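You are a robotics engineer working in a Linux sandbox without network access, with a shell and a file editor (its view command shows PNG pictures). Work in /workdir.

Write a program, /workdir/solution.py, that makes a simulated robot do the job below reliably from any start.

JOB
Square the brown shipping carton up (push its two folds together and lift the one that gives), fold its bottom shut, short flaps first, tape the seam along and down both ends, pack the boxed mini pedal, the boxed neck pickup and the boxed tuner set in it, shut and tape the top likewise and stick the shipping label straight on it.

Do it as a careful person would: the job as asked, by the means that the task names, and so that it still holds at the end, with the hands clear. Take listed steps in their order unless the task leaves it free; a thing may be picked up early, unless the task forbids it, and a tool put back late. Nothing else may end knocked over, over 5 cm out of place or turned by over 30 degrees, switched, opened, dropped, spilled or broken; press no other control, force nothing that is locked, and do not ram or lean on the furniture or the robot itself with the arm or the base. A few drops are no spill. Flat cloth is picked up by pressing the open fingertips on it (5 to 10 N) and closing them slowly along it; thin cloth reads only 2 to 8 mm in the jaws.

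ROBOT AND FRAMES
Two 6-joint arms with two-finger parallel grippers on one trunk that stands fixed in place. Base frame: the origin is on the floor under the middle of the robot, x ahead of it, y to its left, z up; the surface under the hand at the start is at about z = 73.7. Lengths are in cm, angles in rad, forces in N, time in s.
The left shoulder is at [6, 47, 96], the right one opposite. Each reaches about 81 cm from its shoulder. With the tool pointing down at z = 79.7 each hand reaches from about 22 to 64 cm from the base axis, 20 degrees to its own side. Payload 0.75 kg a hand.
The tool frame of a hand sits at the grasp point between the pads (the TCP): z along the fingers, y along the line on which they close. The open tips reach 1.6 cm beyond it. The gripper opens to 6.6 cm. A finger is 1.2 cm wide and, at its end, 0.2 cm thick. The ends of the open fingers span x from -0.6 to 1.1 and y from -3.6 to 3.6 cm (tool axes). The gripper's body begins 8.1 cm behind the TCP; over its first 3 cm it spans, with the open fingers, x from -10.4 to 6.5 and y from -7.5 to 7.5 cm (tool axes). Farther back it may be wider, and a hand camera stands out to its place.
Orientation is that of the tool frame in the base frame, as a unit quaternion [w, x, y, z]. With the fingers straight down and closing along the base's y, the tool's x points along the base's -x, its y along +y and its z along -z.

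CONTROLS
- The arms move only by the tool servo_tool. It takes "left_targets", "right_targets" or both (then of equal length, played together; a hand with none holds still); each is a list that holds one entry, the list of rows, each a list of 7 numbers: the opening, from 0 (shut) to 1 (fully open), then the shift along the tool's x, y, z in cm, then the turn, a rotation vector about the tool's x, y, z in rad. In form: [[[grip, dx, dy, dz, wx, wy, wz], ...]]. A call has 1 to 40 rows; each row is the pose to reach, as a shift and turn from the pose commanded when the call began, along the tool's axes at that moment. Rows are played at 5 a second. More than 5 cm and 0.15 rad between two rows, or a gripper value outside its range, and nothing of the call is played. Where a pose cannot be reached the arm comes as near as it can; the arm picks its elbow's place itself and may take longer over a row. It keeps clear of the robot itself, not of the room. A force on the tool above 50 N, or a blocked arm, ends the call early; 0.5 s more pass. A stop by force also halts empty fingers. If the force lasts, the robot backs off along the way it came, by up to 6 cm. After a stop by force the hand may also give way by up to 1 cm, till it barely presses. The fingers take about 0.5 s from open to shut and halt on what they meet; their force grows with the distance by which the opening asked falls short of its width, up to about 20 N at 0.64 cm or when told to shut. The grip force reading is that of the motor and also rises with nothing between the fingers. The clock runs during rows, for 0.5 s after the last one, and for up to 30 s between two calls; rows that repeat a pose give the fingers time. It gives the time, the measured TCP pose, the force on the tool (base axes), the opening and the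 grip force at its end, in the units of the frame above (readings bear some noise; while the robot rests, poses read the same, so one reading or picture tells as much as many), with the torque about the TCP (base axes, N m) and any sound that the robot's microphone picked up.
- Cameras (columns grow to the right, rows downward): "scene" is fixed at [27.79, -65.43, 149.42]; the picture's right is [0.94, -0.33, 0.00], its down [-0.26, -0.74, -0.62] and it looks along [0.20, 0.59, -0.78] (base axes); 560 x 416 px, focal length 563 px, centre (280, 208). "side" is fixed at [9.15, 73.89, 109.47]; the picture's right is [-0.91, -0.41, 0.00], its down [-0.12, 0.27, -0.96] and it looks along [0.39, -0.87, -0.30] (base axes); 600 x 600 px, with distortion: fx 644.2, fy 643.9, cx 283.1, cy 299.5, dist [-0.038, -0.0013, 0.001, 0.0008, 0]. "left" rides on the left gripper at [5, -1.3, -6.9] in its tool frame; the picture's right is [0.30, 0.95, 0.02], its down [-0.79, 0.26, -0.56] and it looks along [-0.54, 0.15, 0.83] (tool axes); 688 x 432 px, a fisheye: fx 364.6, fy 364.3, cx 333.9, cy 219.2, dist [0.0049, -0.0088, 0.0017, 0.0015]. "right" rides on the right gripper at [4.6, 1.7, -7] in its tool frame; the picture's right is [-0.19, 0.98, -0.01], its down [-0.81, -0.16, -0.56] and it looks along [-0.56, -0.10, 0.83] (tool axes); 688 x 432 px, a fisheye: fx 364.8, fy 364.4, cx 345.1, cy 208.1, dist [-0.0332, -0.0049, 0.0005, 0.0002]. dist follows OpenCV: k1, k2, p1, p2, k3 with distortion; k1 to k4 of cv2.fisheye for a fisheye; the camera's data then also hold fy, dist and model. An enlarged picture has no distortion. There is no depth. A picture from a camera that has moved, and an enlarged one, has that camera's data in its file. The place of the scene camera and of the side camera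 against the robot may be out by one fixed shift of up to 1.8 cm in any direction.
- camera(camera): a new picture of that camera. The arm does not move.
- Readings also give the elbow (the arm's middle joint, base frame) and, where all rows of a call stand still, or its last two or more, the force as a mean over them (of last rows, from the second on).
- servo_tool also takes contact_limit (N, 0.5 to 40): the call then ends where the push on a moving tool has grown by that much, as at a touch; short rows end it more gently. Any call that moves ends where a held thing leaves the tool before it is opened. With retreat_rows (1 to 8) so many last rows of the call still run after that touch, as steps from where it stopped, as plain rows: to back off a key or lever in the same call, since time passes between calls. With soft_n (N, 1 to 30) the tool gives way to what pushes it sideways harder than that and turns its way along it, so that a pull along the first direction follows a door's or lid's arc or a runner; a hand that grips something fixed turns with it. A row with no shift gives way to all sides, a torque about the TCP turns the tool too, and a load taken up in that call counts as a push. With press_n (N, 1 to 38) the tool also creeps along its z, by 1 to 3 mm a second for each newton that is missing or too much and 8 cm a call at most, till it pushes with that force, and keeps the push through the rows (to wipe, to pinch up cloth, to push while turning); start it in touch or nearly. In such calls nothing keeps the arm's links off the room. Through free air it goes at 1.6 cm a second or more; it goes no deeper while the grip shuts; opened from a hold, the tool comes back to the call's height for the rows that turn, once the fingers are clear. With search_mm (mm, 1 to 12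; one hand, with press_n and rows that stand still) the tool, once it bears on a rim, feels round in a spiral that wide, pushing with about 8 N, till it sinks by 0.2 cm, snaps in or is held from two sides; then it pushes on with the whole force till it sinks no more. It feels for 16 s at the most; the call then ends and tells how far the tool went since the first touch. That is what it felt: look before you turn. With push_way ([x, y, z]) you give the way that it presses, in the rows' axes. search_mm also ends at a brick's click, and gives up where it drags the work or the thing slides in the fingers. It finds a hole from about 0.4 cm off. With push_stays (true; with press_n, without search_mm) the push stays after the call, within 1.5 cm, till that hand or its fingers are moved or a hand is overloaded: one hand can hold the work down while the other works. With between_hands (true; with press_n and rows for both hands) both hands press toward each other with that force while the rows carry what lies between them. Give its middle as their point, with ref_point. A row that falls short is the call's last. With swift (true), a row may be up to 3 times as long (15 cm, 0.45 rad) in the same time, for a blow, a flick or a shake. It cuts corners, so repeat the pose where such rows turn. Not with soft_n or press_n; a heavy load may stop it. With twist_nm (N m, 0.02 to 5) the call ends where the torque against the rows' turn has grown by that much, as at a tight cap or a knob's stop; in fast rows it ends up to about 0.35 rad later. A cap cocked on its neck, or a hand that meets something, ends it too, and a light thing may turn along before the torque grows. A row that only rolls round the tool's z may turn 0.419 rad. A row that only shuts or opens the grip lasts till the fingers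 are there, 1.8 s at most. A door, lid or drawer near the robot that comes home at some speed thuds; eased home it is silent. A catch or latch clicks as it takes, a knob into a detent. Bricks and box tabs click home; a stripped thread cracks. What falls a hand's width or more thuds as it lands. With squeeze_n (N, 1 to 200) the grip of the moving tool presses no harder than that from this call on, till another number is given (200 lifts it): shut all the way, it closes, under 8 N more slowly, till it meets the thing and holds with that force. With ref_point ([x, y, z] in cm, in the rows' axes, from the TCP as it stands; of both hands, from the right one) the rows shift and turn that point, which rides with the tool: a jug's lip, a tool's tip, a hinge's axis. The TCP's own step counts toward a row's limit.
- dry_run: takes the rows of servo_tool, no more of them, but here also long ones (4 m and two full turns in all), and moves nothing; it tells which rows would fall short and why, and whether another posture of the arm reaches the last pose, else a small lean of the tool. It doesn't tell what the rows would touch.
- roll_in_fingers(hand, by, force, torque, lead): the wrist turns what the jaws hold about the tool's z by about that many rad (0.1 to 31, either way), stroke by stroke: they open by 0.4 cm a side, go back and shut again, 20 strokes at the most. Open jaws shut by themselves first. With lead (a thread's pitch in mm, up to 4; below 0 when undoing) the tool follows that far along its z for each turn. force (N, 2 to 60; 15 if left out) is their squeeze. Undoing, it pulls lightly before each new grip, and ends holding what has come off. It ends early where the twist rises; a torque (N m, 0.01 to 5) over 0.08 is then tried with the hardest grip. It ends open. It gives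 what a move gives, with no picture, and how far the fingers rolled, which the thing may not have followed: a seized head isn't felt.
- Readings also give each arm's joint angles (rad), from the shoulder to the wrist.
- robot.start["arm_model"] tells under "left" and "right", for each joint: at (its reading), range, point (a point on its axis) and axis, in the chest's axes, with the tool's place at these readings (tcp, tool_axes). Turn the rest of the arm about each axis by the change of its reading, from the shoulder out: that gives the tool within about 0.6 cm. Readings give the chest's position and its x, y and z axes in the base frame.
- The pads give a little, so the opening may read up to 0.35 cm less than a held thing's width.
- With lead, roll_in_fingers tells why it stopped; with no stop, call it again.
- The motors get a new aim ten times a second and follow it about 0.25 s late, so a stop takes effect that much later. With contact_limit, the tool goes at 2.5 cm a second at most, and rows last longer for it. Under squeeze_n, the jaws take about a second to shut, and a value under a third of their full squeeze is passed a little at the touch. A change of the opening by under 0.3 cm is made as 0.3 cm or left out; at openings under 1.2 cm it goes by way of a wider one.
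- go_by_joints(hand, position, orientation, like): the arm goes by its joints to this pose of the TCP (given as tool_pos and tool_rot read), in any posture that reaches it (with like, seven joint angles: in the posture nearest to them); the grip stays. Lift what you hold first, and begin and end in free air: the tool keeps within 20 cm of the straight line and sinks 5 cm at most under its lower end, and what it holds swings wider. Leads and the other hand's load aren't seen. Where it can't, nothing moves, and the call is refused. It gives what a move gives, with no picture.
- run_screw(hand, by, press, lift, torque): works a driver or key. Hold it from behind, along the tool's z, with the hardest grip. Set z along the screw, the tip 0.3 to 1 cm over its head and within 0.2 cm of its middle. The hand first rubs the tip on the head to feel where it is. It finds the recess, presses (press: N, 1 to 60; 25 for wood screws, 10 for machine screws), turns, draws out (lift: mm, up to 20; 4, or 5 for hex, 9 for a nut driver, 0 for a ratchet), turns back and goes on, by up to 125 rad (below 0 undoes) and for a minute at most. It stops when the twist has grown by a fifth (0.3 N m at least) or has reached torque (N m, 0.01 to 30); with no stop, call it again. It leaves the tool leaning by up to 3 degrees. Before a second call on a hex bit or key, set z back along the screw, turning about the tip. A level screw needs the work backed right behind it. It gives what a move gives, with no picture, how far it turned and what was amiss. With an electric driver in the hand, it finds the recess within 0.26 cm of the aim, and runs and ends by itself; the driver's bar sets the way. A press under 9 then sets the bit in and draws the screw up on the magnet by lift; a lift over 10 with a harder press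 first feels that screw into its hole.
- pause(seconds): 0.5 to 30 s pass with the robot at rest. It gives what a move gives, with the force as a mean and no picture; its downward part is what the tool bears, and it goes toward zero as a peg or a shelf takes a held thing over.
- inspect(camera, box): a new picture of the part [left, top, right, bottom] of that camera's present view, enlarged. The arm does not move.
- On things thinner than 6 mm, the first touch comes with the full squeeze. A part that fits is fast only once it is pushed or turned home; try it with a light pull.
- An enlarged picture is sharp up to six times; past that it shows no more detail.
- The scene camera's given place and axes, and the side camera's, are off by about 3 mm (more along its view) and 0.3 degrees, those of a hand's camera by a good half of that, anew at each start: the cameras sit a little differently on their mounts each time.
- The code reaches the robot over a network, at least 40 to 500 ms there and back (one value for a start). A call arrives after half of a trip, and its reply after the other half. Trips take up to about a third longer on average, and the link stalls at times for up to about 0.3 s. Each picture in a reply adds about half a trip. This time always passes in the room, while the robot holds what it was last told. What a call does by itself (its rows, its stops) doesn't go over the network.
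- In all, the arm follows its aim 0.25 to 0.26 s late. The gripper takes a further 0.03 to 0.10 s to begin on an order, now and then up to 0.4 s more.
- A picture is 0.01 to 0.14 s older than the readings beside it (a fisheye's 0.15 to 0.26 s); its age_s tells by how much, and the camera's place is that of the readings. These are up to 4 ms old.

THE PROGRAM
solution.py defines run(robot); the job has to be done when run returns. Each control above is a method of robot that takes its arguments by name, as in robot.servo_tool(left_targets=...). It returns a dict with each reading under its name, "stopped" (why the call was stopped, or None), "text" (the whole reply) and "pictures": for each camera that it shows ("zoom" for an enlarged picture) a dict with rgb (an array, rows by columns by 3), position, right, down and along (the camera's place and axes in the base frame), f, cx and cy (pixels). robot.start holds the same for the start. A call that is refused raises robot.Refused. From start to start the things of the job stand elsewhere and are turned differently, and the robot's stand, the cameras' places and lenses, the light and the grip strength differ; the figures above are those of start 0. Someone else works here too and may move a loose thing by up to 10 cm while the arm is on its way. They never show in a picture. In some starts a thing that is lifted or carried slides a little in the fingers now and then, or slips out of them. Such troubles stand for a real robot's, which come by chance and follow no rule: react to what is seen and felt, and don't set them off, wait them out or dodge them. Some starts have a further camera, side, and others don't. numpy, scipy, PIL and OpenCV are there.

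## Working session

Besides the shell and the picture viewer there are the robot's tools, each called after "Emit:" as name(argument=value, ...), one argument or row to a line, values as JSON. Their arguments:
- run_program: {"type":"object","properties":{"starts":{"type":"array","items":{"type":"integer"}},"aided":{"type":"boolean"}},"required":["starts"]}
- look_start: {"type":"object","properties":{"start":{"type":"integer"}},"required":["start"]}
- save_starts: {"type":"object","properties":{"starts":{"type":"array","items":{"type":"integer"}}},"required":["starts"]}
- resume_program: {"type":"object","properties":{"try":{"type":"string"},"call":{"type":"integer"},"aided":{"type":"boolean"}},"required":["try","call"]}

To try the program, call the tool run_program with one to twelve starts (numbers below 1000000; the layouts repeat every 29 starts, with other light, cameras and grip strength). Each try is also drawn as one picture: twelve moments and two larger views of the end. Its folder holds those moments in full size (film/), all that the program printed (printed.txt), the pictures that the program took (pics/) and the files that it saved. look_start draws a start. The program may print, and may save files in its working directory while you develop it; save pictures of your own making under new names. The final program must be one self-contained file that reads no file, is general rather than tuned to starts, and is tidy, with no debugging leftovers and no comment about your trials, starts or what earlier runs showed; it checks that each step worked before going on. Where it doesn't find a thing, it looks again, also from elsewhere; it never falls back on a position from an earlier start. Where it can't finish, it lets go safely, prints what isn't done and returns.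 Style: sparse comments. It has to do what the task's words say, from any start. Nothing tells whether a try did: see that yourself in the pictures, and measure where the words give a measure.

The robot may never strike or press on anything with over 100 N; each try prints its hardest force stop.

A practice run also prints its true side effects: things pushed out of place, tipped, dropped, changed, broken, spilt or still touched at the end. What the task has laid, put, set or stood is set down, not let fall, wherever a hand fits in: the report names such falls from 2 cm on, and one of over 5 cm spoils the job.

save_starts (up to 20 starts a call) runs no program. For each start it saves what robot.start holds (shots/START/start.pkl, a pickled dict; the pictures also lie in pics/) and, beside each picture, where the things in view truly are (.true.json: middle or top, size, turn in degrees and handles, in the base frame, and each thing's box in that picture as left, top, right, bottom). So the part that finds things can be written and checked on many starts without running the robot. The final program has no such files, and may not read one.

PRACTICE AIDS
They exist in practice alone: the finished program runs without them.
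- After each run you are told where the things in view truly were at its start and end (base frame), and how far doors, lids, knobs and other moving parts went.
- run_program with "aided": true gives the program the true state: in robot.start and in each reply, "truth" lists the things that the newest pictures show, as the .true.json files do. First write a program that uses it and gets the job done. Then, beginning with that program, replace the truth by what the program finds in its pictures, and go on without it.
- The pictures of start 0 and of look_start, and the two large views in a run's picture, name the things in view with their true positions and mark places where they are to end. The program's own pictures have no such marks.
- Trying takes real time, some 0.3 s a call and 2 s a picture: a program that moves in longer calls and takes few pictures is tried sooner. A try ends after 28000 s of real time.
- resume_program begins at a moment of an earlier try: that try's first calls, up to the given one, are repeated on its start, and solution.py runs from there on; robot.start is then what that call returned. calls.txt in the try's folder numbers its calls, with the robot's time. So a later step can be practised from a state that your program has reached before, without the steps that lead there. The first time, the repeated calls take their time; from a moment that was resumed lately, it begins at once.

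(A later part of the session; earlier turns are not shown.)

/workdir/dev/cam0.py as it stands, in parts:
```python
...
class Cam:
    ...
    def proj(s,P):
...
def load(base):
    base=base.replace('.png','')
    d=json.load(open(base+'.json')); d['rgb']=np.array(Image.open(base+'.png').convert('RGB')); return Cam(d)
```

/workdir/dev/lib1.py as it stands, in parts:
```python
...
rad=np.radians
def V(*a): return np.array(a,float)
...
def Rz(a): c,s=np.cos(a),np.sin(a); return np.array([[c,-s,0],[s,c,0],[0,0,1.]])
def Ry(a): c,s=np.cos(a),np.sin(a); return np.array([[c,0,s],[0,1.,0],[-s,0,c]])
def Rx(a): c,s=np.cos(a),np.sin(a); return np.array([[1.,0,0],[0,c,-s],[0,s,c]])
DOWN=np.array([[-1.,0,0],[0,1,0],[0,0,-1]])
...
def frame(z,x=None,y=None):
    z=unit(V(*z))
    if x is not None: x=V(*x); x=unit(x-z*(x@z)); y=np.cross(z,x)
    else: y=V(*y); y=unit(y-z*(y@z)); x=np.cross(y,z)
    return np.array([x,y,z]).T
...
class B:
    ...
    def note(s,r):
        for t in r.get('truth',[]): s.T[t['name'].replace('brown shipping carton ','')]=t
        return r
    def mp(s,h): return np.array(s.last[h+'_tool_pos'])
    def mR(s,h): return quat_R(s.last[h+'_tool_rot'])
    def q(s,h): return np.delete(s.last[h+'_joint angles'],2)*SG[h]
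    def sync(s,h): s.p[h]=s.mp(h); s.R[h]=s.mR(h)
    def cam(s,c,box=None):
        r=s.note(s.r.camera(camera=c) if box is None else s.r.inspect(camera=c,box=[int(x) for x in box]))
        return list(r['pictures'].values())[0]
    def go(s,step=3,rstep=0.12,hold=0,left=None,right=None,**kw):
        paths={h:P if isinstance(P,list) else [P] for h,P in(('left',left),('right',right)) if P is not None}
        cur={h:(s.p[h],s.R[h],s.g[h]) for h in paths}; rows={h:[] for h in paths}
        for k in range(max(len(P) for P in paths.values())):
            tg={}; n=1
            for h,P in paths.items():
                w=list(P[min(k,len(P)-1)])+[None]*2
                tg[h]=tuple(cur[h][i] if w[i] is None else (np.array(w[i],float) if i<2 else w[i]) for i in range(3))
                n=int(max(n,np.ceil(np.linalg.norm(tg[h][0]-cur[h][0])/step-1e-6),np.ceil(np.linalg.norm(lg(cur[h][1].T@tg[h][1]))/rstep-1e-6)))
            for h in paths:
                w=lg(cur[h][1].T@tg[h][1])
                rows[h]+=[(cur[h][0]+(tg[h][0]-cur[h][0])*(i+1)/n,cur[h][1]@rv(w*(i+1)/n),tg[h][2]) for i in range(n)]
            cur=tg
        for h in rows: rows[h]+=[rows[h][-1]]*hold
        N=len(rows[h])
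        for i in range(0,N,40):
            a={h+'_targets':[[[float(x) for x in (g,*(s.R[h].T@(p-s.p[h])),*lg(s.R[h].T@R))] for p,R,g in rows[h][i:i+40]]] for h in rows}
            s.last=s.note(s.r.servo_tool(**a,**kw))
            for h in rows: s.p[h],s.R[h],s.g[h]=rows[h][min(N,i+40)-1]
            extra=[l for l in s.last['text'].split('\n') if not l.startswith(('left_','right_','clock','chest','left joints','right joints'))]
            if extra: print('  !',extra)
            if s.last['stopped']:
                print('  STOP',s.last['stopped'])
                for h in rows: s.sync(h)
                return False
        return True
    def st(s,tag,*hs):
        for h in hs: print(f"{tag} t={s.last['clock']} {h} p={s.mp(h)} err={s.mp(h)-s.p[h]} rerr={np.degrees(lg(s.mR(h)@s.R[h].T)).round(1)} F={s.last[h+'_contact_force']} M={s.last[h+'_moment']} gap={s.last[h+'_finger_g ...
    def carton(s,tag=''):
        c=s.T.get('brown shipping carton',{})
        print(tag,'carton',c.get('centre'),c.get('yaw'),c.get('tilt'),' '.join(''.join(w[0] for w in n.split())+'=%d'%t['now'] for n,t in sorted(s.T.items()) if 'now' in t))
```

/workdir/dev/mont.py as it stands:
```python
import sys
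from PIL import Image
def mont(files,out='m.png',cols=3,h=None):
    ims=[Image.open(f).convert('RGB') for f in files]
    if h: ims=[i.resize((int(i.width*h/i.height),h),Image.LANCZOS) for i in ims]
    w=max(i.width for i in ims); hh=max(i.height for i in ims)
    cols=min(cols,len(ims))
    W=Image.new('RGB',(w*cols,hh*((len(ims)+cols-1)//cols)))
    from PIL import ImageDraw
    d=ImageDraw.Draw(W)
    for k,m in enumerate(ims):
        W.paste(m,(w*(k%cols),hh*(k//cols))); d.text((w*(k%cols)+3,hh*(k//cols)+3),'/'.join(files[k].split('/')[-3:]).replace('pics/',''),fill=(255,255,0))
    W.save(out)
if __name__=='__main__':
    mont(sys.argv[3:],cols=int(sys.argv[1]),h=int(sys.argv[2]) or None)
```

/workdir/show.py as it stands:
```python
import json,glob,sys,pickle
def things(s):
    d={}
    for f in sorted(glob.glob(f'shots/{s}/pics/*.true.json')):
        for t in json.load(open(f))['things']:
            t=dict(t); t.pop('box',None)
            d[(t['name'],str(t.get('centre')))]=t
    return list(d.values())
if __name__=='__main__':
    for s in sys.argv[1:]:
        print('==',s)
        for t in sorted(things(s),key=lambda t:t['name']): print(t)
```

View /workdir/m.png

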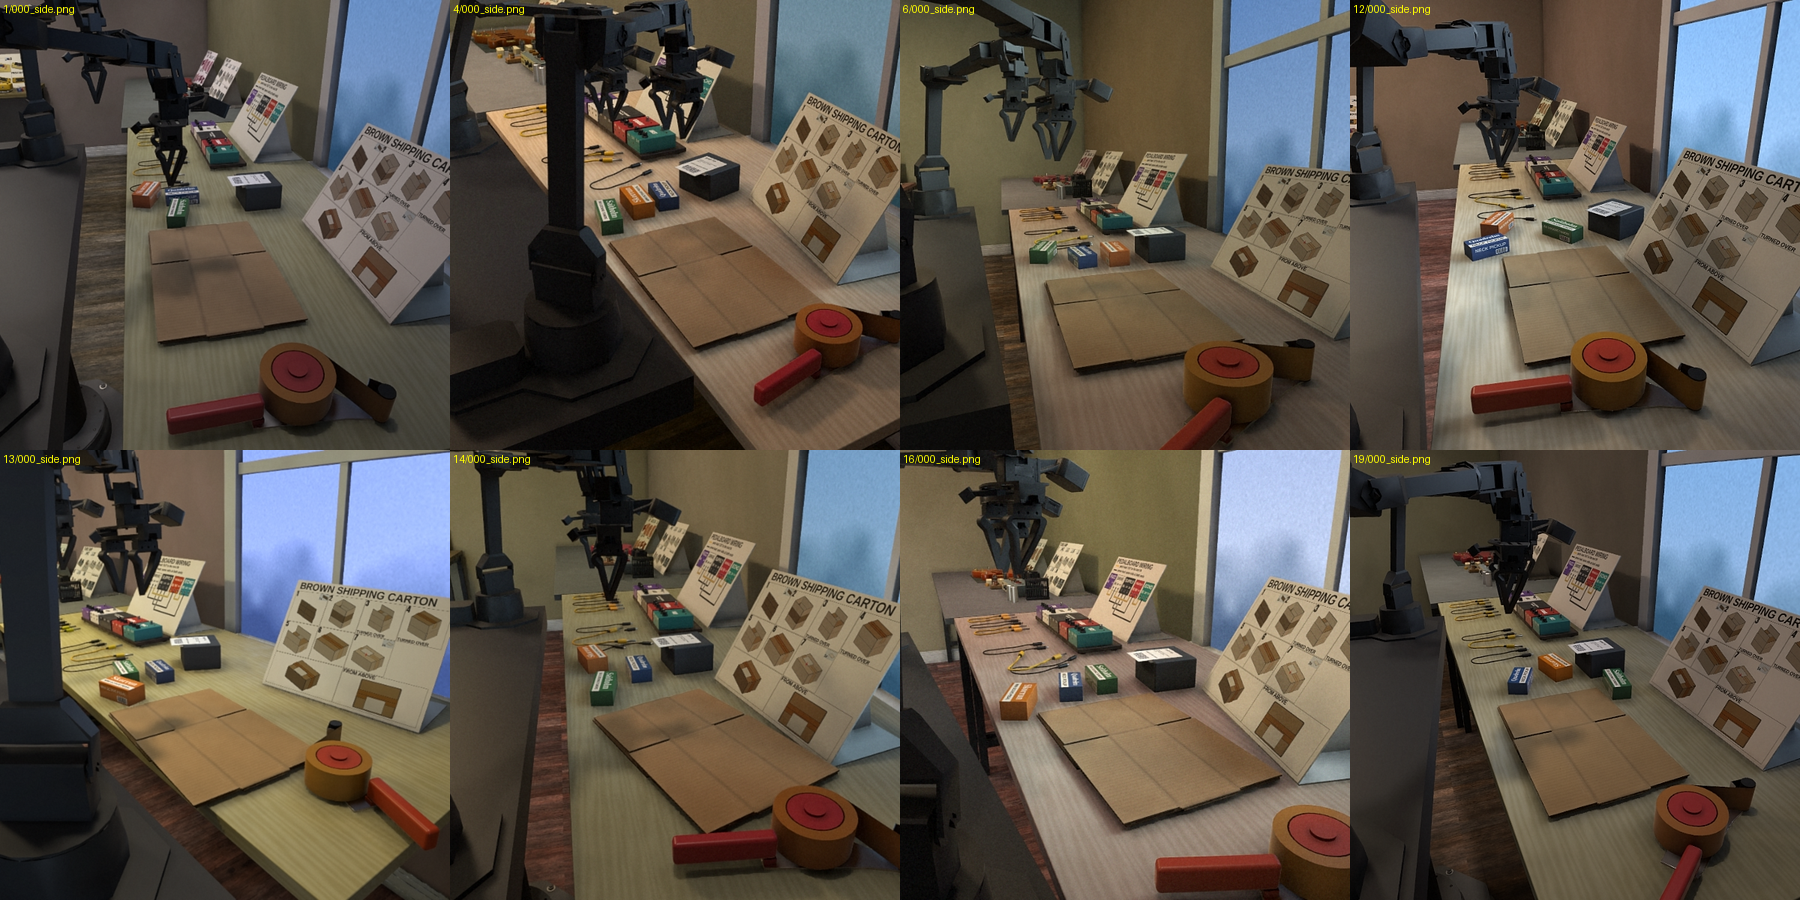

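```bash
cd /workdir; sed -i "s/'right joints'))\]/'right joints','stops so far','stopped'))]/" dev/lib1.py; cat dev/lib1.py > solution.py; cat >> solution.py <<'E'
def run(robot):
    b=B(robot); h='right'
    b.go(left=([30,35,100],DOWN),right=([45,-35,104],Ry(0.5)@DOWN))
    b.cam('side',[210,400,540,600]); b.cam('side',[440,470,540,570])
    b.go(right=([50,-50,102],Ry(0.5)@DOWN))
    b.cam('right'); b.cam('right',[150,0,550,400])
    g=b.T['red tape gun']; print(g); a=rad(g['yaw']); c=V(*g['centre']); H=V(*g['handles'][0])
    b.go(right=(c+Rz(a)@V(9,0,12),Rz(a)@Ry(0.3)@DOWN)); b.cam('right'); b.cam('right',[220,100,470,350])
    a2=a+rad(12); u=Rz(a2)@V(1,0,0); P=H+3*u
    R=Rz(a2)@DOWN
    b.go(right=(P+V(0,0,10),R,1))
    b.go(right=(P+V(0,0,-0.1),R,1),step=1.5); b.st('at',h); b.cam('side',[210,300,540,600])
    b.go(right=(None,None,0),hold=3); b.st('grip',h); print(b.T['red tape gun'])
    b.go(right=(P+V(0,0,6),),step=0.7); b.st('lift',h); print(b.T['red tape gun']); b.cam('side',[210,300,540,600]); b.cam('right'); print(b.T['red tape gun'])
    b.go(right=(None,),hold=15);  print(b.T['red tape gun'])
E
```

```text
(no output)
```

Emit:
run_program(
  starts=[1],
  aided=true,
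)

```text
start 1: the program ran to its end; ended at 23 s after 17 calls; force stops 0; side effects: ship gun is still touched; picture: runs/005_start1/film.png
truly, at the start (base frame, cm): boxed mini pedal middle [36.4, 24.5, 75.8], turned 64.0 degrees; brown shipping carton inside top [42.6, -8.6, 82.6], turned -94.0 degrees; boxed neck pickup middle [46.5, 20.7, 75.5], turned -5.0 degrees; boxed tuner set middle [43.4, 9.6, 75.6], turned -107.0 degrees; shipping label middle [65.6, 14.4, 81.3], turned -94.0 degrees; brown shipping carton back bottom flap middle [36.6, -25.2, 74.9], turned to 0.0 degrees (shut 90.0, open 0.0); brown shipping carton front bottom flap middle [37.7, -8.3, 73.9], turned to 0.0 degrees (shut 90.0, open 0.0); brown shipping carton back wall middle [45.9, -25.9, 74.9], turned to 178.0 degrees (shut 90.0, open 0.0); brown shipping carton right bottom flap middle [36.7, -28.8, 74.2], turned to -0.0 degrees (shut 90.0, open 0.0); brown shipping carton left bottom flap middle [38.3, -4.8, 74.6], turned to 0.0 degrees (shut 90.0, open 0.0); brown shipping carton right wall middle [45.7, -29.4, 74.2], turned to 2.0 degrees (shut 90.0, open 0.0); brown shipping carton left wall middle [47.3, -5.4, 74.6], turned to 2.0 degrees (shut 90.0, open 0.0); brown shipping carton back top flap middle [55.3, -26.5, 74.9], turned to 0.0 degrees (shut 90.0, open 0.0); brown shipping carton front top flap middle [56.4, -9.5, 73.9], turned to 0.0 degrees (shut 90.0, open 0.0); brown shipping carton right top flap middle [54.7, -30.0, 74.2], turned to -0.0 degrees (shut 90.0, open 0.0); brown shipping carton left top flap middle [56.3, -6.0, 74.6], turned to 0.0 degrees (shut 90.0, open 0.0)
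truly, at the end (base frame, cm): boxed mini pedal middle [36.4, 24.5, 75.8], turned 64.0 degrees; brown shipping carton inside top [42.6, -8.6, 82.6], turned -94.0 degrees; boxed neck pickup middle [46.5, 20.7, 75.5], turned -5.0 degrees; boxed tuner set middle [43.4, 9.6, 75.6], turned -107.0 degrees; shipping label middle [65.6, 14.4, 81.3], turned -94.0 degrees; red tape gun middle [44.9, -49.6, 79.9], turned 5.0 degrees; brown shipping carton right bottom flap middle [36.7, -28.8, 74.2], turned to -0.0 degrees (shut 90.0, open 0.0); brown shipping carton right wall middle [45.7, -29.4, 74.2], turned to 2.0 degrees (shut 90.0, open 0.0); power lead middle [38.8, 34.9, 74.0]; brown shipping carton back bottom flap middle [36.6, -25.2, 74.9], turned to 0.0 degrees (shut 90.0, open 0.0); brown shipping carton back wall middle [45.9, -25.9, 74.9], turned to 178.0 degrees (shut 90.0, open 0.0); brown shipping carton right top flap middle [54.7, -30.0, 74.2], turned to -0.0 degrees (shut 90.0, open 0.0); brown shipping carton back top flap middle [55.3, -26.5, 74.9], turned to 0.0 degrees (shut 90.0, open 0.0); power plug middle [47.6, 35.8, 74.3], turned -112.0 degrees; patch lead middle [39.4, 49.7, 74.1]; patch plug middle [48.5, 42.9, 74.4], turned -112.0 degrees
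truly, parts that move: brown shipping carton back bottom flap turns from 90 (shut) to 0 (open) degrees: 0 at the start, 0 to 0 on the way, 0 at the end; brown shipping carton front bottom flap turns from 90 (shut) to 0 (open) degrees: 0 at the start, 0 to 0 on the way, 0 at the end; brown shipping carton back wall turns from 90 (shut) to 0 (open) degrees: 178 at the start, 178 to 178 on the way, 178 at the end; brown shipping carton right bottom flap turns from 90 (shut) to 0 (open) degrees: -0 at the start, -0 to -0 on the way, -0 at the end; brown shipping carton left bottom flap turns from 90 (shut) to 0 (open) degrees: 0 at the start, 0 to 0 on the way, 0 at the end; brown shipping carton right wall turns from 90 (shut) to 0 (open) degrees: 2 at the start, 2 to 2 on the way, 2 at the end; brown shipping carton left wall turns from 90 (shut) to 0 (open) degrees: 2 at the start, 2 to 2 on the way, 2 at the end; brown shipping carton back top flap turns from 90 (shut) to 0 (open) degrees: 0 at the start, 0 to 0 on the way, 0 at the end
  ! ['right hand out of reach, approached as far as the arm can: row 6 (row 6: joint 5 at its end (1 is at the shoulder); short by 0.9 cm and 0.0 rad)']
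{'name': 'red tape gun', 'centre': [46.2, -52.5, 76.6], 'size': [30.7, 12.5, 5.8], 'yaw': -4.0, 'tilt': 0, 'foot_top_z': [73.7, 79.5], 'handles': [[36.7, -53.5, 76.6]]}
at t=13.4 right p=[ 39.71 -51.92  76.72] err=[0.04 1.16 0.22] rerr=[ 0.8 -0.6 -0.2] F=[0.2, -0.6, 5.3] M=[-0.02, 0.21, 0.06] gap=6.6 gf=0.1
grip t=15.7 right p=[ 39.77 -52.02  76.65] err=[0.1  1.06 0.15] rerr=[ 0.9 -1.  -1.2] F=[2.4, -1.2, 5.1] M=[0.05, 0.29, -0.05] gap=2.42 gf=26.0
{'name': 'red tape gun', 'centre': [46.2, -50.7, 76.7], 'size': [30.7, 12.5, 5.8], 'yaw': -4.0, 'tilt': 0, 'foot_top_z': [73.7, 79.6], 'handles': [[36.8, -51.7, 76.7]]}
lift t=18.3 right p=[ 38.74 -51.95  81.59] err=[-0.93  1.13 -1.01] rerr=[ 1.3  1.1 -1.1] F=[1.6, -1.5, -11.3] M=[-0.15, -0.14, -0.16] gap=2.21 gf=26.3
{'name': 'red tape gun', 'centre': [44.9, -49.6, 79.9], 'size': [30.7, 12.5, 5.8], 'yaw': 5.0, 'tilt': 14, 'foot_top_z': [73.1, 86.6], 'handles': [[36.0, -52.1, 82.2]]}
{'name': 'red tape gun', 'centre': [44.9, -49.6, 79.9], 'size': [30.7, 12.5, 5.8], 'yaw': 5.0, 'tilt': 14, 'foot_top_z': [73.1, 86.6], 'handles': [[36.0, -52.1, 82.2]]}
{'name': 'red tape gun', 'centre': [44.9, -49.6, 79.9], 'size': [30.7, 12.5, 5.8], 'yaw': 5.0, 'tilt': 14, 'foot_top_z': [73.2, 86.6], 'handles': [[36.0, -52.1, 82.2]]}
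```

```bash
cd /workdir; cat > last.sh <<'E'
#!/bin/bash
# usage: last.sh cols height [pattern]
D=$(ls -d runs/* | tail -1)
python3 dev/mont.py $1 $2 $(ls $D/pics/*.png | grep -v "/000_" | grep -E "${3:-.}")
E
chmod +x last.sh; ./last.sh 3 432
```

```text
(no output)
```

View /workdir/m.png

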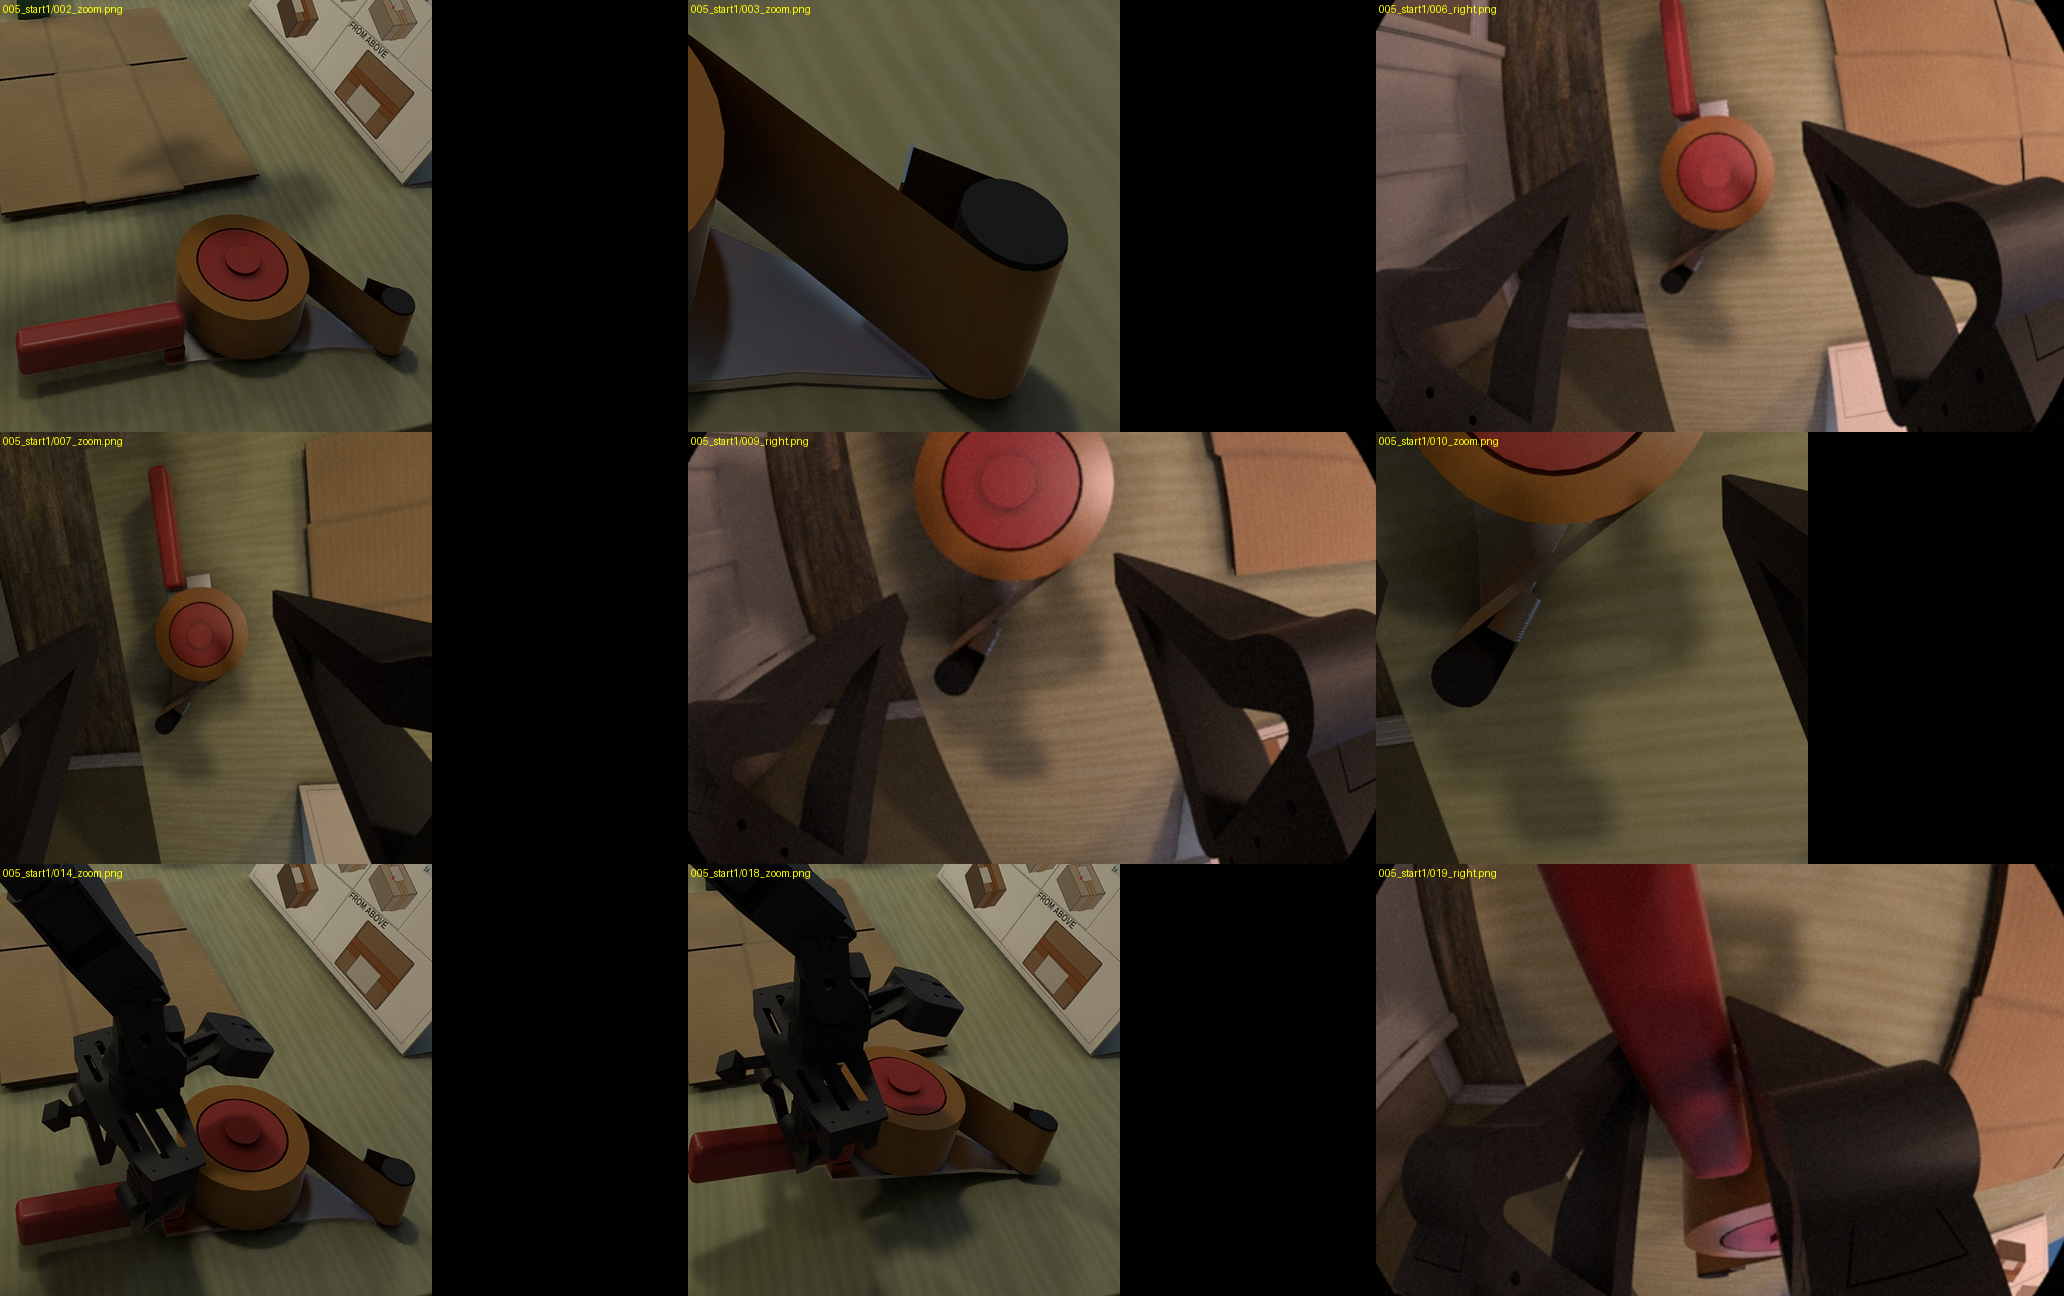

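```bash
cd /workdir; cat > dev/rect.py <<'E'
import sys; sys.path.insert(0,'dev')
from cam0 import *
def rect(C,c,yaw,z,xr,yr,s=25,grid=1):
    a=np.radians(yaw); ex=np.array([np.cos(a),np.sin(a),0]); ey=np.array([-np.sin(a),np.cos(a),0])
    xs=np.arange(xr[0],xr[1],1/s); ys=np.arange(yr[1],yr[0],-1/s)
    X,Y=np.meshgrid(xs,ys); P=np.array([c[0],c[1],z])+X[...,None]*ex+Y[...,None]*ey
    uv=(C.proj(P)-.5).astype(np.float32); im=cv2.remap(C.rgb,uv[...,0],uv[...,1],cv2.INTER_CUBIC)
    im=(255*(im/255.)**0.6).astype(np.uint8)
    for x in range(int(xr[0]),int(xr[1]),grid):
        for y in range(int(yr[0]),int(yr[1]),grid):
            cv2.circle(im,(int((x-xr[0])*s),int((yr[1]-y)*s)),2 if x%5==0 and y%5==0 else 1,(255,255,0) if x%5==0 or y%5==0 else (0,255,255),-1)
            if x%5==0 and y%5==0: cv2.putText(im,f'{x},{y}',(int((x-xr[0])*s),int((yr[1]-y)*s)-3),0,0.4,(255,255,255))
    return im
E
python3 - <<'E'
import sys; sys.path.insert(0,'dev')
from rect import *
C=load('runs/005_start1/pics/002_zoom')
a=rect(C,[46.2,-52.5],-4,79.1,(-18,18),(-8,9),40)
C=load('runs/005_start1/pics/007_zoom')
b=rect(C,[46.2,-52.5],-4,78.6,(-18,18),(-8,9),40)
Image.fromarray(np.vstack([a,b])).save('m.png')
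E
```

```text
(no output)
```

View /workdir/m.png

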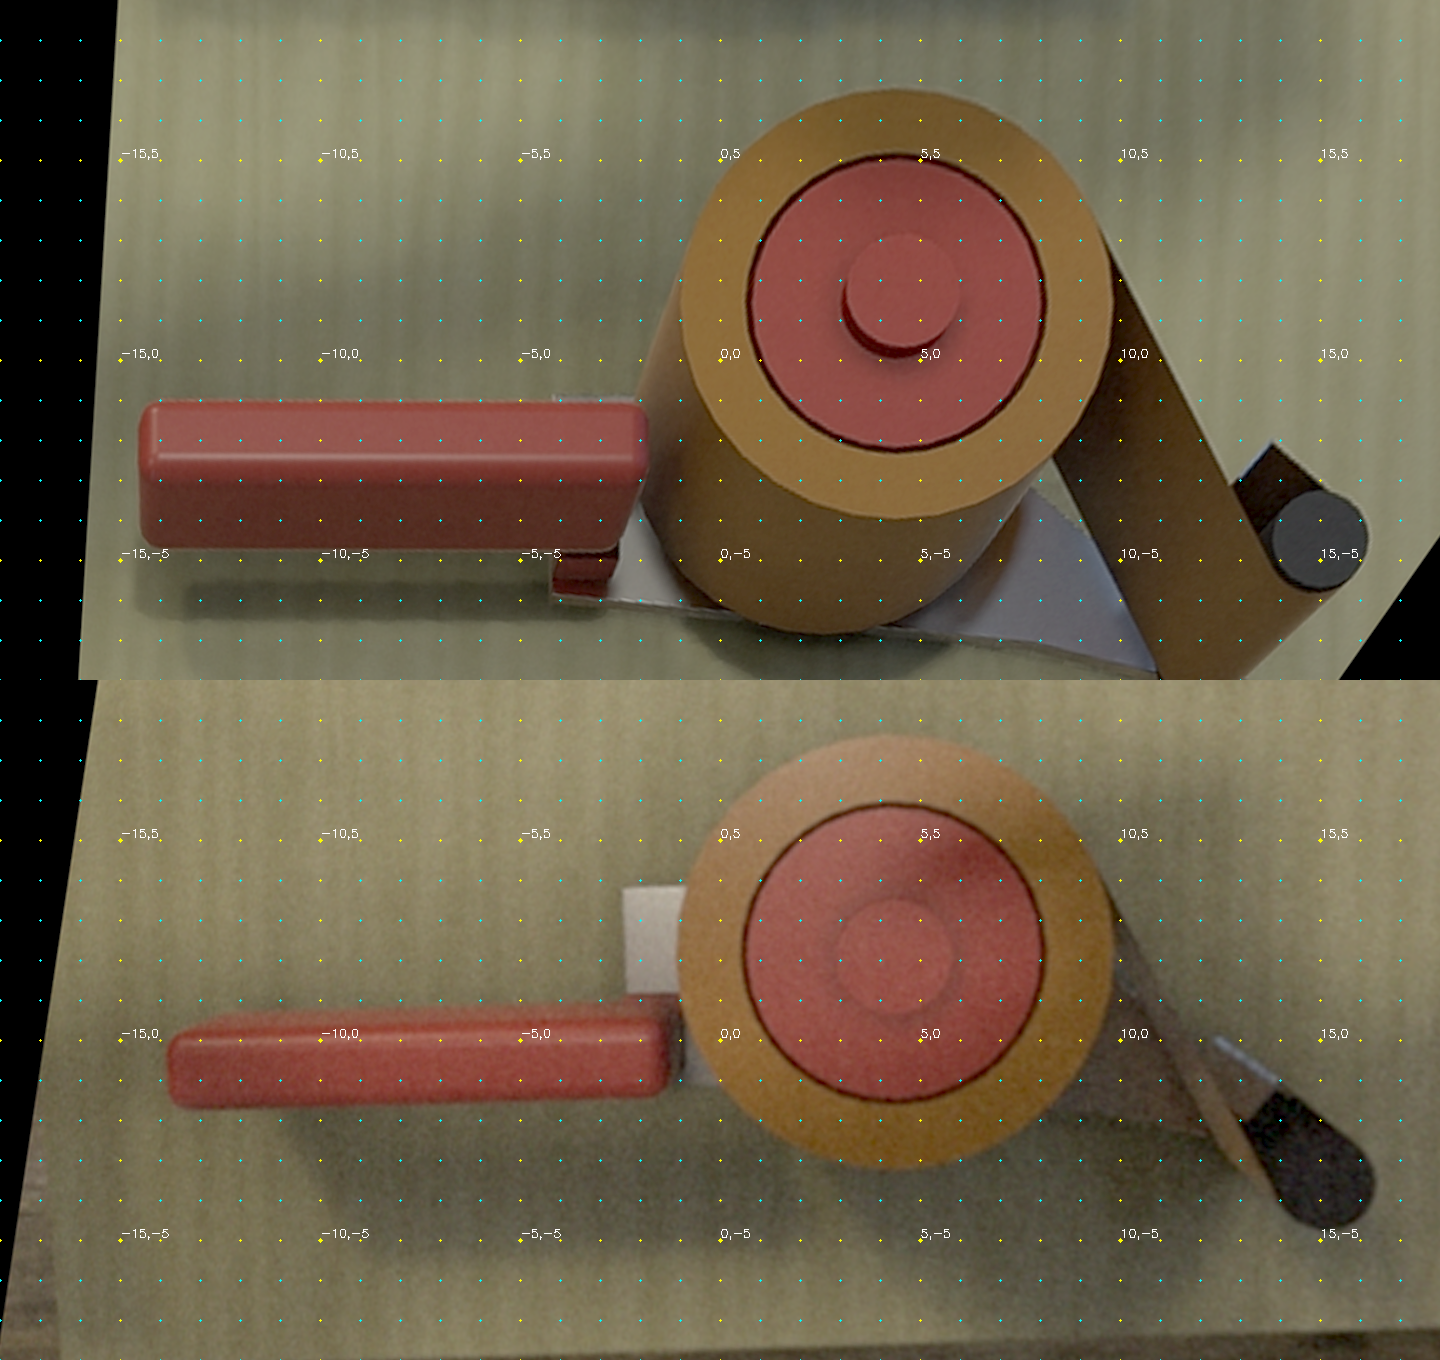

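```bash
cd /workdir; python3 - <<'E'
s=open('dev/lib1.py').read()
s=s.replace("""                for h in rows: s.sync(h)
                return False
""","""                for h in rows:
                    if "row's line" in s.last['stopped']:
                        P=np.array([p0[h]]+[r[0] for r in rows[h][i:i+40]]); Q=np.concatenate([np.linspace(P[j],P[j+1],20) for j in range(len(P)-1)])
                        j=np.argmin(np.linalg.norm(Q-s.mp(h),axis=1)); s.p[h]=Q[j]; s.R[h]=rows[h][i+j//20][1]
                    else: s.sync(h)
                return False
            if 'press_n' not in kw: s.log.append({h:(s.p[h],s.R[h],s.q(h),s.last[h+'_contact_force'],s.last[h+'_moment'],s.mp(h),s.mR(h)) for h in rows}); pickle.dump(s.log,open('log.pkl','wb'))
""").replace("            s.last=s.note(s.r.servo_tool(**a,**kw))\n","            s.last=s.note(s.r.servo_tool(**a,**kw)); p0=dict(s.p)\n").replace("s.T={};","s.T={}; s.log=[];").replace("print('  STOP',s.last['stopped'])","print('  STOP',s.last['stopped'][:100])")
open('dev/lib1.py','w').write(s)
E
cat dev/lib1.py > solution.py; cat >> solution.py <<'E'
def run(robot):
    b=B(robot)
    b.go(left=([35,15,98],DOWN),right=([35,-30,100],DOWN))
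    for c in('scene','right','left'): b.cam(c)
    ins=b.T['inside']; a=rad(ins['yaw']+90); z0=ins['top'][2]-8.9; A=Rz(a)
    C=V(*ins['top'][:2],z0)+A@V(4.45,0,0)
    W=lambda *p: C+A@V(*p)
    RL=A@frame([0,-np.sin(.6),-np.cos(.6)],x=[0,1,0]); RR=A@frame([0,np.sin(.3),-np.cos(.3)],x=[0,-1,0])
    tip=V(-0.6,0,1.6)
    L=lambda *p:(W(*p)-RL@tip,RL,0.9); Rr=lambda *p:(W(*p)-RR@tip,RR,0.9)
    b.go(left=L(0,13,8),right=Rr(0,-30.5,8))
    b.go(left=L(0,13,2.5),right=Rr(0,-30.5,2.5),step=1.5); b.st('above','left','right')
    b.go(left=L(0,13,-0.5),step=0.2,contact_limit=4); b.st('touch','left'); zl=(b.mp('left')+RL@tip)[2]-z0
    b.go(right=Rr(0,-30.5,-0.8),step=0.2,contact_limit=4); b.st('touch','right'); zr=(b.mp('right')+RR@tip)[2]-z0
    print(zl,zr)
    b.go(left=L(0,12,zl+.1),right=Rr(0,-29.3,zr+.3),step=.4); b.st('in','left','right'); b.carton()
    b.go(left=L(0,11.3,zl+.1),right=Rr(0,-28.3,zr+.3),step=.4); b.st('squeeze','left','right'); b.carton(); b.cam('side')
    b.go(right=Rr(0,-27.9,4),step=.6); b.st('lift','left','right'); b.carton()
    b.go(right=Rr(0,-26,8),step=.8); b.st('lift','left','right'); b.carton(); b.cam('side')
    for ph in (45,60,75,90,100):
        t=rad(ph); Rn=A@Rx(rad(ph-30)*0.6)@A.T@RR
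        b.go(right=(W(0,-12-16.5*np.cos(t),16.5*np.sin(t))-Rn@tip,Rn),step=1.2); b.st(ph,'right'); b.carton()
    b.cam('side')
    b.go(right=(b.p['right']+V(0,-10,0),),step=1.2); b.carton()
    b.go(right=(None,),hold=15); b.carton()
    b.cam('side'); b.cam('scene')
E
```

```text
(no output)
```

Emit:
run_program(
  starts=[0],
  aided=true,
)

```text
start 0: the program ran to its end; ended at 32 s after 24 calls; force stops 0; side effects: ship box left is still touched; picture: runs/006_start0/film.png
truly, at the start (base frame, cm): brown shipping carton middle [40.6, -9.1, 73.9], turned -88.0 degrees; boxed mini pedal middle [27.8, 24.4, 75.8], turned -79.0 degrees; brown shipping carton inside top [36.1, -9.2, 82.6], turned -88.0 degrees; boxed neck pickup middle [37.1, 18.2, 75.5], turned -86.0 degrees; boxed tuner set middle [45.3, 23.0, 75.6], turned -74.0 degrees; shipping label middle [54.8, 27.2, 81.2], turned -87.0 degrees; brown shipping carton left bottom flap middle [31.5, -5.8, 74.6], turned to 0.0 degrees (shut 90.0, open 0.0); power plug middle [43.6, 30.7, 74.2], turned -105.0 degrees; brown shipping carton left wall middle [40.5, -5.6, 74.6], turned to 2.0 degrees (shut 90.0, open 0.0); brown shipping carton front bottom flap middle [31.2, -9.4, 73.9], turned to 0.0 degrees (shut 90.0, open 0.0); label feeder middle [57.4, 27.3, 77.5], turned -87.0 degrees; power lead middle [35.0, 37.4, 74.0]; brown shipping carton left top flap middle [49.4, -5.3, 74.6], turned to 0.0 degrees (shut 90.0, open 0.0); brown shipping carton front top flap middle [49.9, -8.8, 73.9], turned to 0.0 degrees (shut 90.0, open 0.0); power plug middle [45.9, 42.8, 74.2], turned -71.0 degrees; brown shipping carton back bottom flap middle [31.7, -26.3, 74.9], turned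 to 0.0 degrees (shut 90.0, open 0.0)
truly, at the end (base frame, cm): brown shipping carton middle [40.6, -9.1, 73.9], turned -88.0 degrees; boxed mini pedal middle [27.8, 24.4, 75.8], turned -79.0 degrees; brown shipping carton inside top [36.1, -9.2, 82.6], turned -88.0 degrees; boxed neck pickup middle [37.1, 18.2, 75.5], turned -86.0 degrees; boxed tuner set middle [45.3, 23.0, 75.6], turned -74.0 degrees; shipping label middle [54.8, 27.2, 81.2], turned -87.0 degrees; brown shipping carton left wall middle [40.5, -5.6, 74.6], turned to 2.0 degrees (shut 90.0, open 0.0); brown shipping carton left bottom flap middle [31.5, -5.9, 74.6], turned to 0.0 degrees (shut 90.0, open 0.0); brown shipping carton left top flap middle [49.5, -5.3, 74.6], turned to 0.0 degrees (shut 90.0, open 0.0); brown shipping carton front bottom flap middle [31.2, -9.4, 73.9], turned to -0.0 degrees (shut 90.0, open 0.0); brown shipping carton front top flap middle [50.0, -8.8, 73.9], turned to -0.0 degrees (shut 90.0, open 0.0); brown shipping carton back wall middle [41.1, -26.1, 74.9], turned to 178.0 degrees (shut 90.0, open 0.0); brown shipping carton back top flap middle [50.5, -25.8, 74.9], turned to 0.0 degrees (shut 90.0, open 0.0); brown shipping carton right bottom flap middle [32.2, -29.9, 74.2], turned to -0.0 degrees (shut 90.0, open 0.0); brown shipping carton back bottom flap middle [31.7, -26.4, 74.9], turned to 0.0 degrees (shut 90.0, open 0.0); red tape gun middle [50.2, -44.5, 76.6], turned -24.0 degrees
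truly, parts that move: brown shipping carton left bottom flap turns from 90 (shut) to 0 (open) degrees: 0 at the start, 0 to 0 on the way, 0 at the end; brown shipping carton left wall turns from 90 (shut) to 0 (open) degrees: 2 at the start, 2 to 2 on the way, 2 at the end; brown shipping carton front bottom flap turns from 90 (shut) to 0 (open) degrees: 0 at the start, 0 to 0 on the way, -0 at the end; brown shipping carton left top flap turns from 90 (shut) to 0 (open) degrees: 0 at the start, 0 to 0 on the way, 0 at the end; brown shipping carton front top flap turns from 90 (shut) to 0 (open) degrees: 0 at the start, 0 to 0 on the way, -0 at the end; brown shipping carton back bottom flap turns from 90 (shut) to 0 (open) degrees: 0 at the start, 0 to 0 on the way, 0 at the end; brown shipping carton right bottom flap turns from 90 (shut) to 0 (open) degrees: -0 at the start, -0 to -0 on the way, -0 at the end; brown shipping carton back wall turns from 90 (shut) to 0 (open) degrees: 178 at the start, 178 to 178 on the way, 178 at the end
err=[0.2 0.2 0.1] F=[-8.0, 8.2, 4.7] M=[-0.08, -0.2, 0.22] gap=5.9 gf=0.1
squeeze t=14.7 right p=[ 41.56 -38.08  80.89] err=[-0.01  0.29  1.23] rerr=[ 1.7  0.3 -1.6] F=[0.3, -0.2, -5.9] M=[0.09, 0.28, 0.11] gap=5.9 gf=0.1
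 carton [40.6, -9.1, 73.9] -88.0 0 bbf=0 btf=0 bw=178 fbf=0 ftf=0 lbf=0 ltf=0 lw=2 rbf=0 rtf=0 rw=2
lift t=15.9 left p=[40.17  3.99 76.37] err=[0.07 0.34 0.24] rerr=[0.2 0.2 0.1] F=[-9.0, 7.1, 4.2] M=[-0.06, -0.21, 0.24] gap=5.9 gf=0.0
lift t=15.9 right p=[ 41.86 -37.69  80.9 ] err=[0.3  0.28 1.85] rerr=[ 1.6 -0.8 -1.7] F=[-3.2, -1.4, -0.1] M=[0.0, 0.27, 0.14] gap=5.9 gf=0.1
 carton [40.6, -9.1, 73.9] -88.0 0 bbf=0 btf=0 bw=178 fbf=0 ftf=0 lbf=0 ltf=0 lw=2 rbf=0 rtf=0 rw=2
lift t=17.8 left p=[40.17  3.99 76.37] err=[0.07 0.34 0.24] rerr=[0.2 0.2 0.1] F=[-8.6, 7.6, 4.3] M=[-0.03, -0.26, 0.27] gap=5.9 gf=0.1
lift t=17.8 right p=[ 41.71 -35.86  84.16] err=[0.22 0.21 1.11] rerr=[ 1.5  0.2 -1.7] F=[-0.8, 0.0, -7.9] M=[0.0, -0.29, -0.14] gap=5.9 gf=0.0
 carton [40.6, -9.1, 73.9] -88.0 0 bbf=0 btf=0 bw=178 fbf=0 ftf=0 lbf=0 ltf=0 lw=2 rbf=0 rtf=0 rw=2
45 t=19.4 right p=[ 41.47 -33.72  87.67] err=[0.05 0.22 1.13] rerr=[ 1.1 -0.1 -1.7] F=[1.2, 0.3, -6.8] M=[-0.16, -0.27, -0.07] gap=5.9 gf=0.1
 carton [40.6, -9.1, 73.9] -88.0 0 bbf=0 btf=0 bw=178 fbf=0 ftf=0 lbf=0 ltf=0 lw=2 rbf=0 rtf=0 rw=2
60 t=20.9 right p=[ 41.55 -30.77  90.19] err=[ 0.25 -0.08  1.24] rerr=[ 1.  -0.1 -1.8] F=[-0.5, -0.9, -7.5] M=[-0.2, -0.24, -0.1] gap=5.9 gf=0.0
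 carton [40.6, -9.1, 73.9] -88.0 0 bbf=0 btf=0 bw=178 fbf=0 ftf=0 lbf=0 ltf=0 lw=2 rbf=0 rtf=0 rw=2
75 t=22.3 right p=[ 41.9  -26.95  92.5 ] err=[ 0.73 -0.1   2.13] rerr=[ 1.3 -1.4 -2. ] F=[-4.4, 0.6, 0.1] M=[-0.24, -0.21, -0.14] gap=5.9 gf=0.1
 carton [40.6, -9.1, 73.9] -88.0 0 bbf=0 btf=0 bw=178 fbf=0 ftf=0 lbf=0 ltf=0 lw=2 rbf=0 rtf=0 rw=2
90 t=23.8 right p=[ 41.94 -22.79  93.22] err=[ 0.92 -0.11  2.54] rerr=[ 1.3 -1.9 -1.9] F=[0.0, 0.0, 3.5] M=[-0.01, 0.07, 0.21] gap=5.9 gf=0.2
 carton [40.6, -9.1, 73.9] -88.0 0 bbf=0 btf=0 bw=178 fbf=0 ftf=0 lbf=0 ltf=0 lw=2 rbf=0 rtf=0 rw=2
100 t=25.0 right p=[ 41.9  -19.92  92.66] err=[ 0.98 -0.07  2.41] rerr=[ 1.  -1.7 -1.8] F=[-3.6, -1.4, 3.3] M=[-0.15, -0.06, -0.02] gap=5.9 gf=0.0
 carton [40.6, -9.1, 73.9] -88.0 0 bbf=0 btf=0 bw=178 fbf=0 ftf=0 lbf=0 ltf=0 lw=2 rbf=0 rtf=0 rw=2
 carton [40.6, -9.1, 73.9] -88.0 0 bbf=0 btf=0 bw=178 fbf=0 ftf=0 lbf=0 ltf=0 lw=2 rbf=0 rtf=0 rw=2
 carton [40.6, -9.1, 73.9] -88.0 0 bbf=0 btf=0 bw=178 fbf=0 ftf=0 lbf=0 ltf=0 lw=2 rbf=0 rtf=0 rw=2
```

```bash
cd /workdir; ./last.sh 4 400 side
```

```text
(no output)
```

View /workdir/m.png

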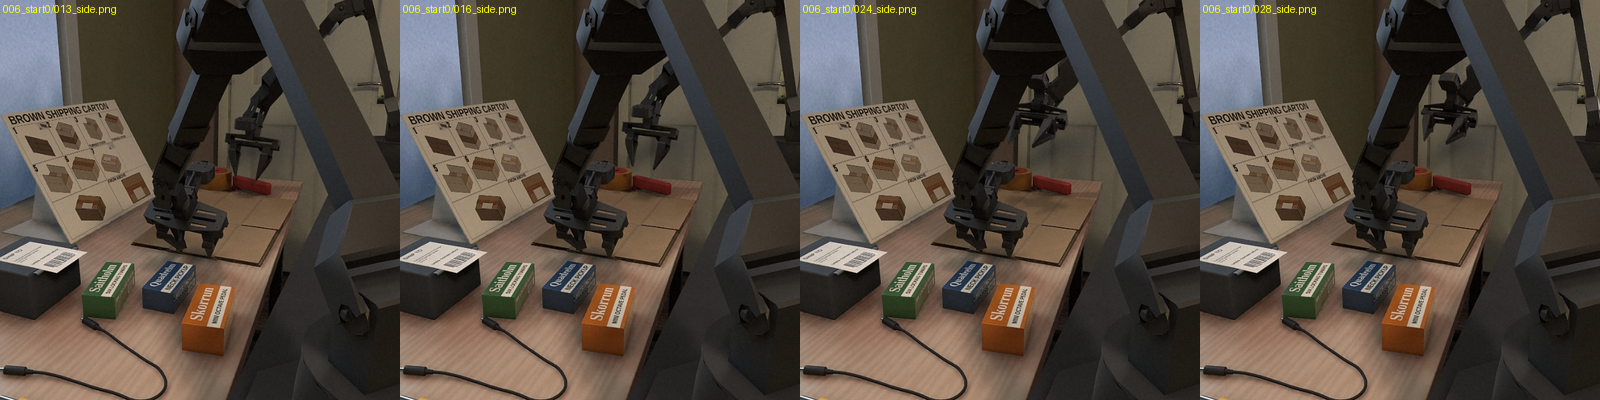

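```bash
cd /workdir; head -12 runs/006_start0/printed.txt | cut -c1-250; python3 show.py 16 6| grep boxed
cat >> dev/lib1.py <<'E'
_f=open('out.txt','w')
def print(*a):
    _f.write(' '.join(str(x) for x in a)+'\n'); _f.flush()
E
sed -n '/^def run/,$p' solution.py > dev/e.py; cat dev/lib1.py dev/e.py > solution.py
cat > out.sh <<'E'
#!/bin/bash
D=$(ls -d runs/* | tail -1); cut -c1-${1:-200} $D/out.txt
E
chmod +x out.sh
```

```text
above t=7.7 left p=[39.89  5.43 77.43] err=[-0.15  0.08  0.25] rerr=[ 0.4 -0.  -0.1] F=[-6.9, 6.0, 5.0] M=[0.03, 0.19, -0.2] gap=5.9 gf=0.1
above t=7.7 right p=[ 42.18 -40.05  79.35] err=[0.53 0.52 1.8 ] rerr=[ 1.8 -1.1 -1.6] F=[-10.4, -1.7, 38.1] M=[-0.19, 1.23, 0.25] gap=6.06 gf=3.5
  STOP stopped in row 9 (left hand): the force on the tool changed by as much as was asked; the commanded p
touch t=10.1 left p=[39.89  5.44 76.03] err=[-0.15  0.09 -0.  ] rerr=[ 0.2  0.3 -0.1] F=[-0.9, 1.7, 1.8] M=[0.04, 0.01, 0.12] gap=5.94 gf=0.7
  STOP stopped in row 4 (right hand): the force on the tool changed by as much as was asked; the commanded 
touch t=11.5 right p=[ 42.34 -39.94  79.36] err=[0.69 0.63 1.81] rerr=[ 2.  -1.5 -2.2] F=[3.2, 0.6, 1.6] M=[-0.16, -0.1, 0.03] gap=5.95 gf=0.9
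1.3482485001815547 4.308773741395839
in t=13.5 left p=[40.01  4.65 76.4 ] err=[-0.07  0.3   0.27] rerr=[0.3 0.2 0.2] F=[-8.1, 8.0, 3.3] M=[-0.08, -0.24, 0.17] gap=5.9 gf=0.0
in t=13.5 right p=[ 41.75 -39.07  80.8 ] err=[0.14 0.3  1.14] rerr=[ 1.7 -0.  -1.8] F=[-0.9, -0.3, -7.4] M=[-0.03, -0.25, -0.13] gap=5.9 gf=0.0
 carton [40.6, -9.1, 73.9] -88.0 0 bbf=0 btf=0 bw=178 fbf=0 ftf=0 lbf=0 ltf=0 lw=2 rbf=0 rtf=0 rw=2
squeeze t=14.7 left p=[40.13  4.03 76.36] err=[0.03 0.38 0.23] rerr=[0.2 0.2 0.1] F=[-8.0, 8.2, 4.7] M=[-0.08, -0.2, 0.22] gap=5.9 gf=0.1
squeeze t=14.7 right p=[ 41.56 -38.08  80.89] err=[-0.01  0.29  1.23] rerr=[ 1.7  0.3 -1.6] F=[0.3, -0.2, -5.9] M=[0.09, 0.28, 0.11] gap=5.9 gf=0.1
{'name': 'boxed mini pedal', 'centre': [33.9, 14.0, 76.2], 'size': [10.8, 5.5, 4.2], 'yaw': -121.0, 'tilt': 0, 'foot_top_z': [74.1, 78.3]}
{'name': 'boxed neck pickup', 'centre': [47.1, 17.4, 75.9], 'size': [10.0, 5.2, 3.6], 'yaw': -112.0, 'tilt': 0, 'foot_top_z': [74.1, 77.7]}
{'name': 'boxed tuner set', 'centre': [55.6, 18.4, 76.0], 'size': [11.2, 5.0, 3.8], 'yaw': -101.0, 'tilt': 0, 'foot_top_z': [74.1, 77.9]}
{'name': 'boxed mini pedal', 'centre': [52.1, 8.9, 75.2], 'size': [10.8, 5.5, 4.2], 'yaw': -95.0, 'tilt': 0, 'foot_top_z': [73.1, 77.3]}
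{'name': 'boxed neck pickup', 'centre': [43.3, 10.1, 74.9], 'size': [10.0, 5.2, 3.6], 'yaw': -87.0, 'tilt': 0, 'foot_top_z': [73.1, 76.7]}
{'name': 'boxed tuner set', 'centre': [34.6, 19.1, 75.0], 'size': [11.2, 5.0, 3.8], 'yaw': 65.0, 'tilt': 0, 'foot_top_z': [73.1, 76.9]}
```

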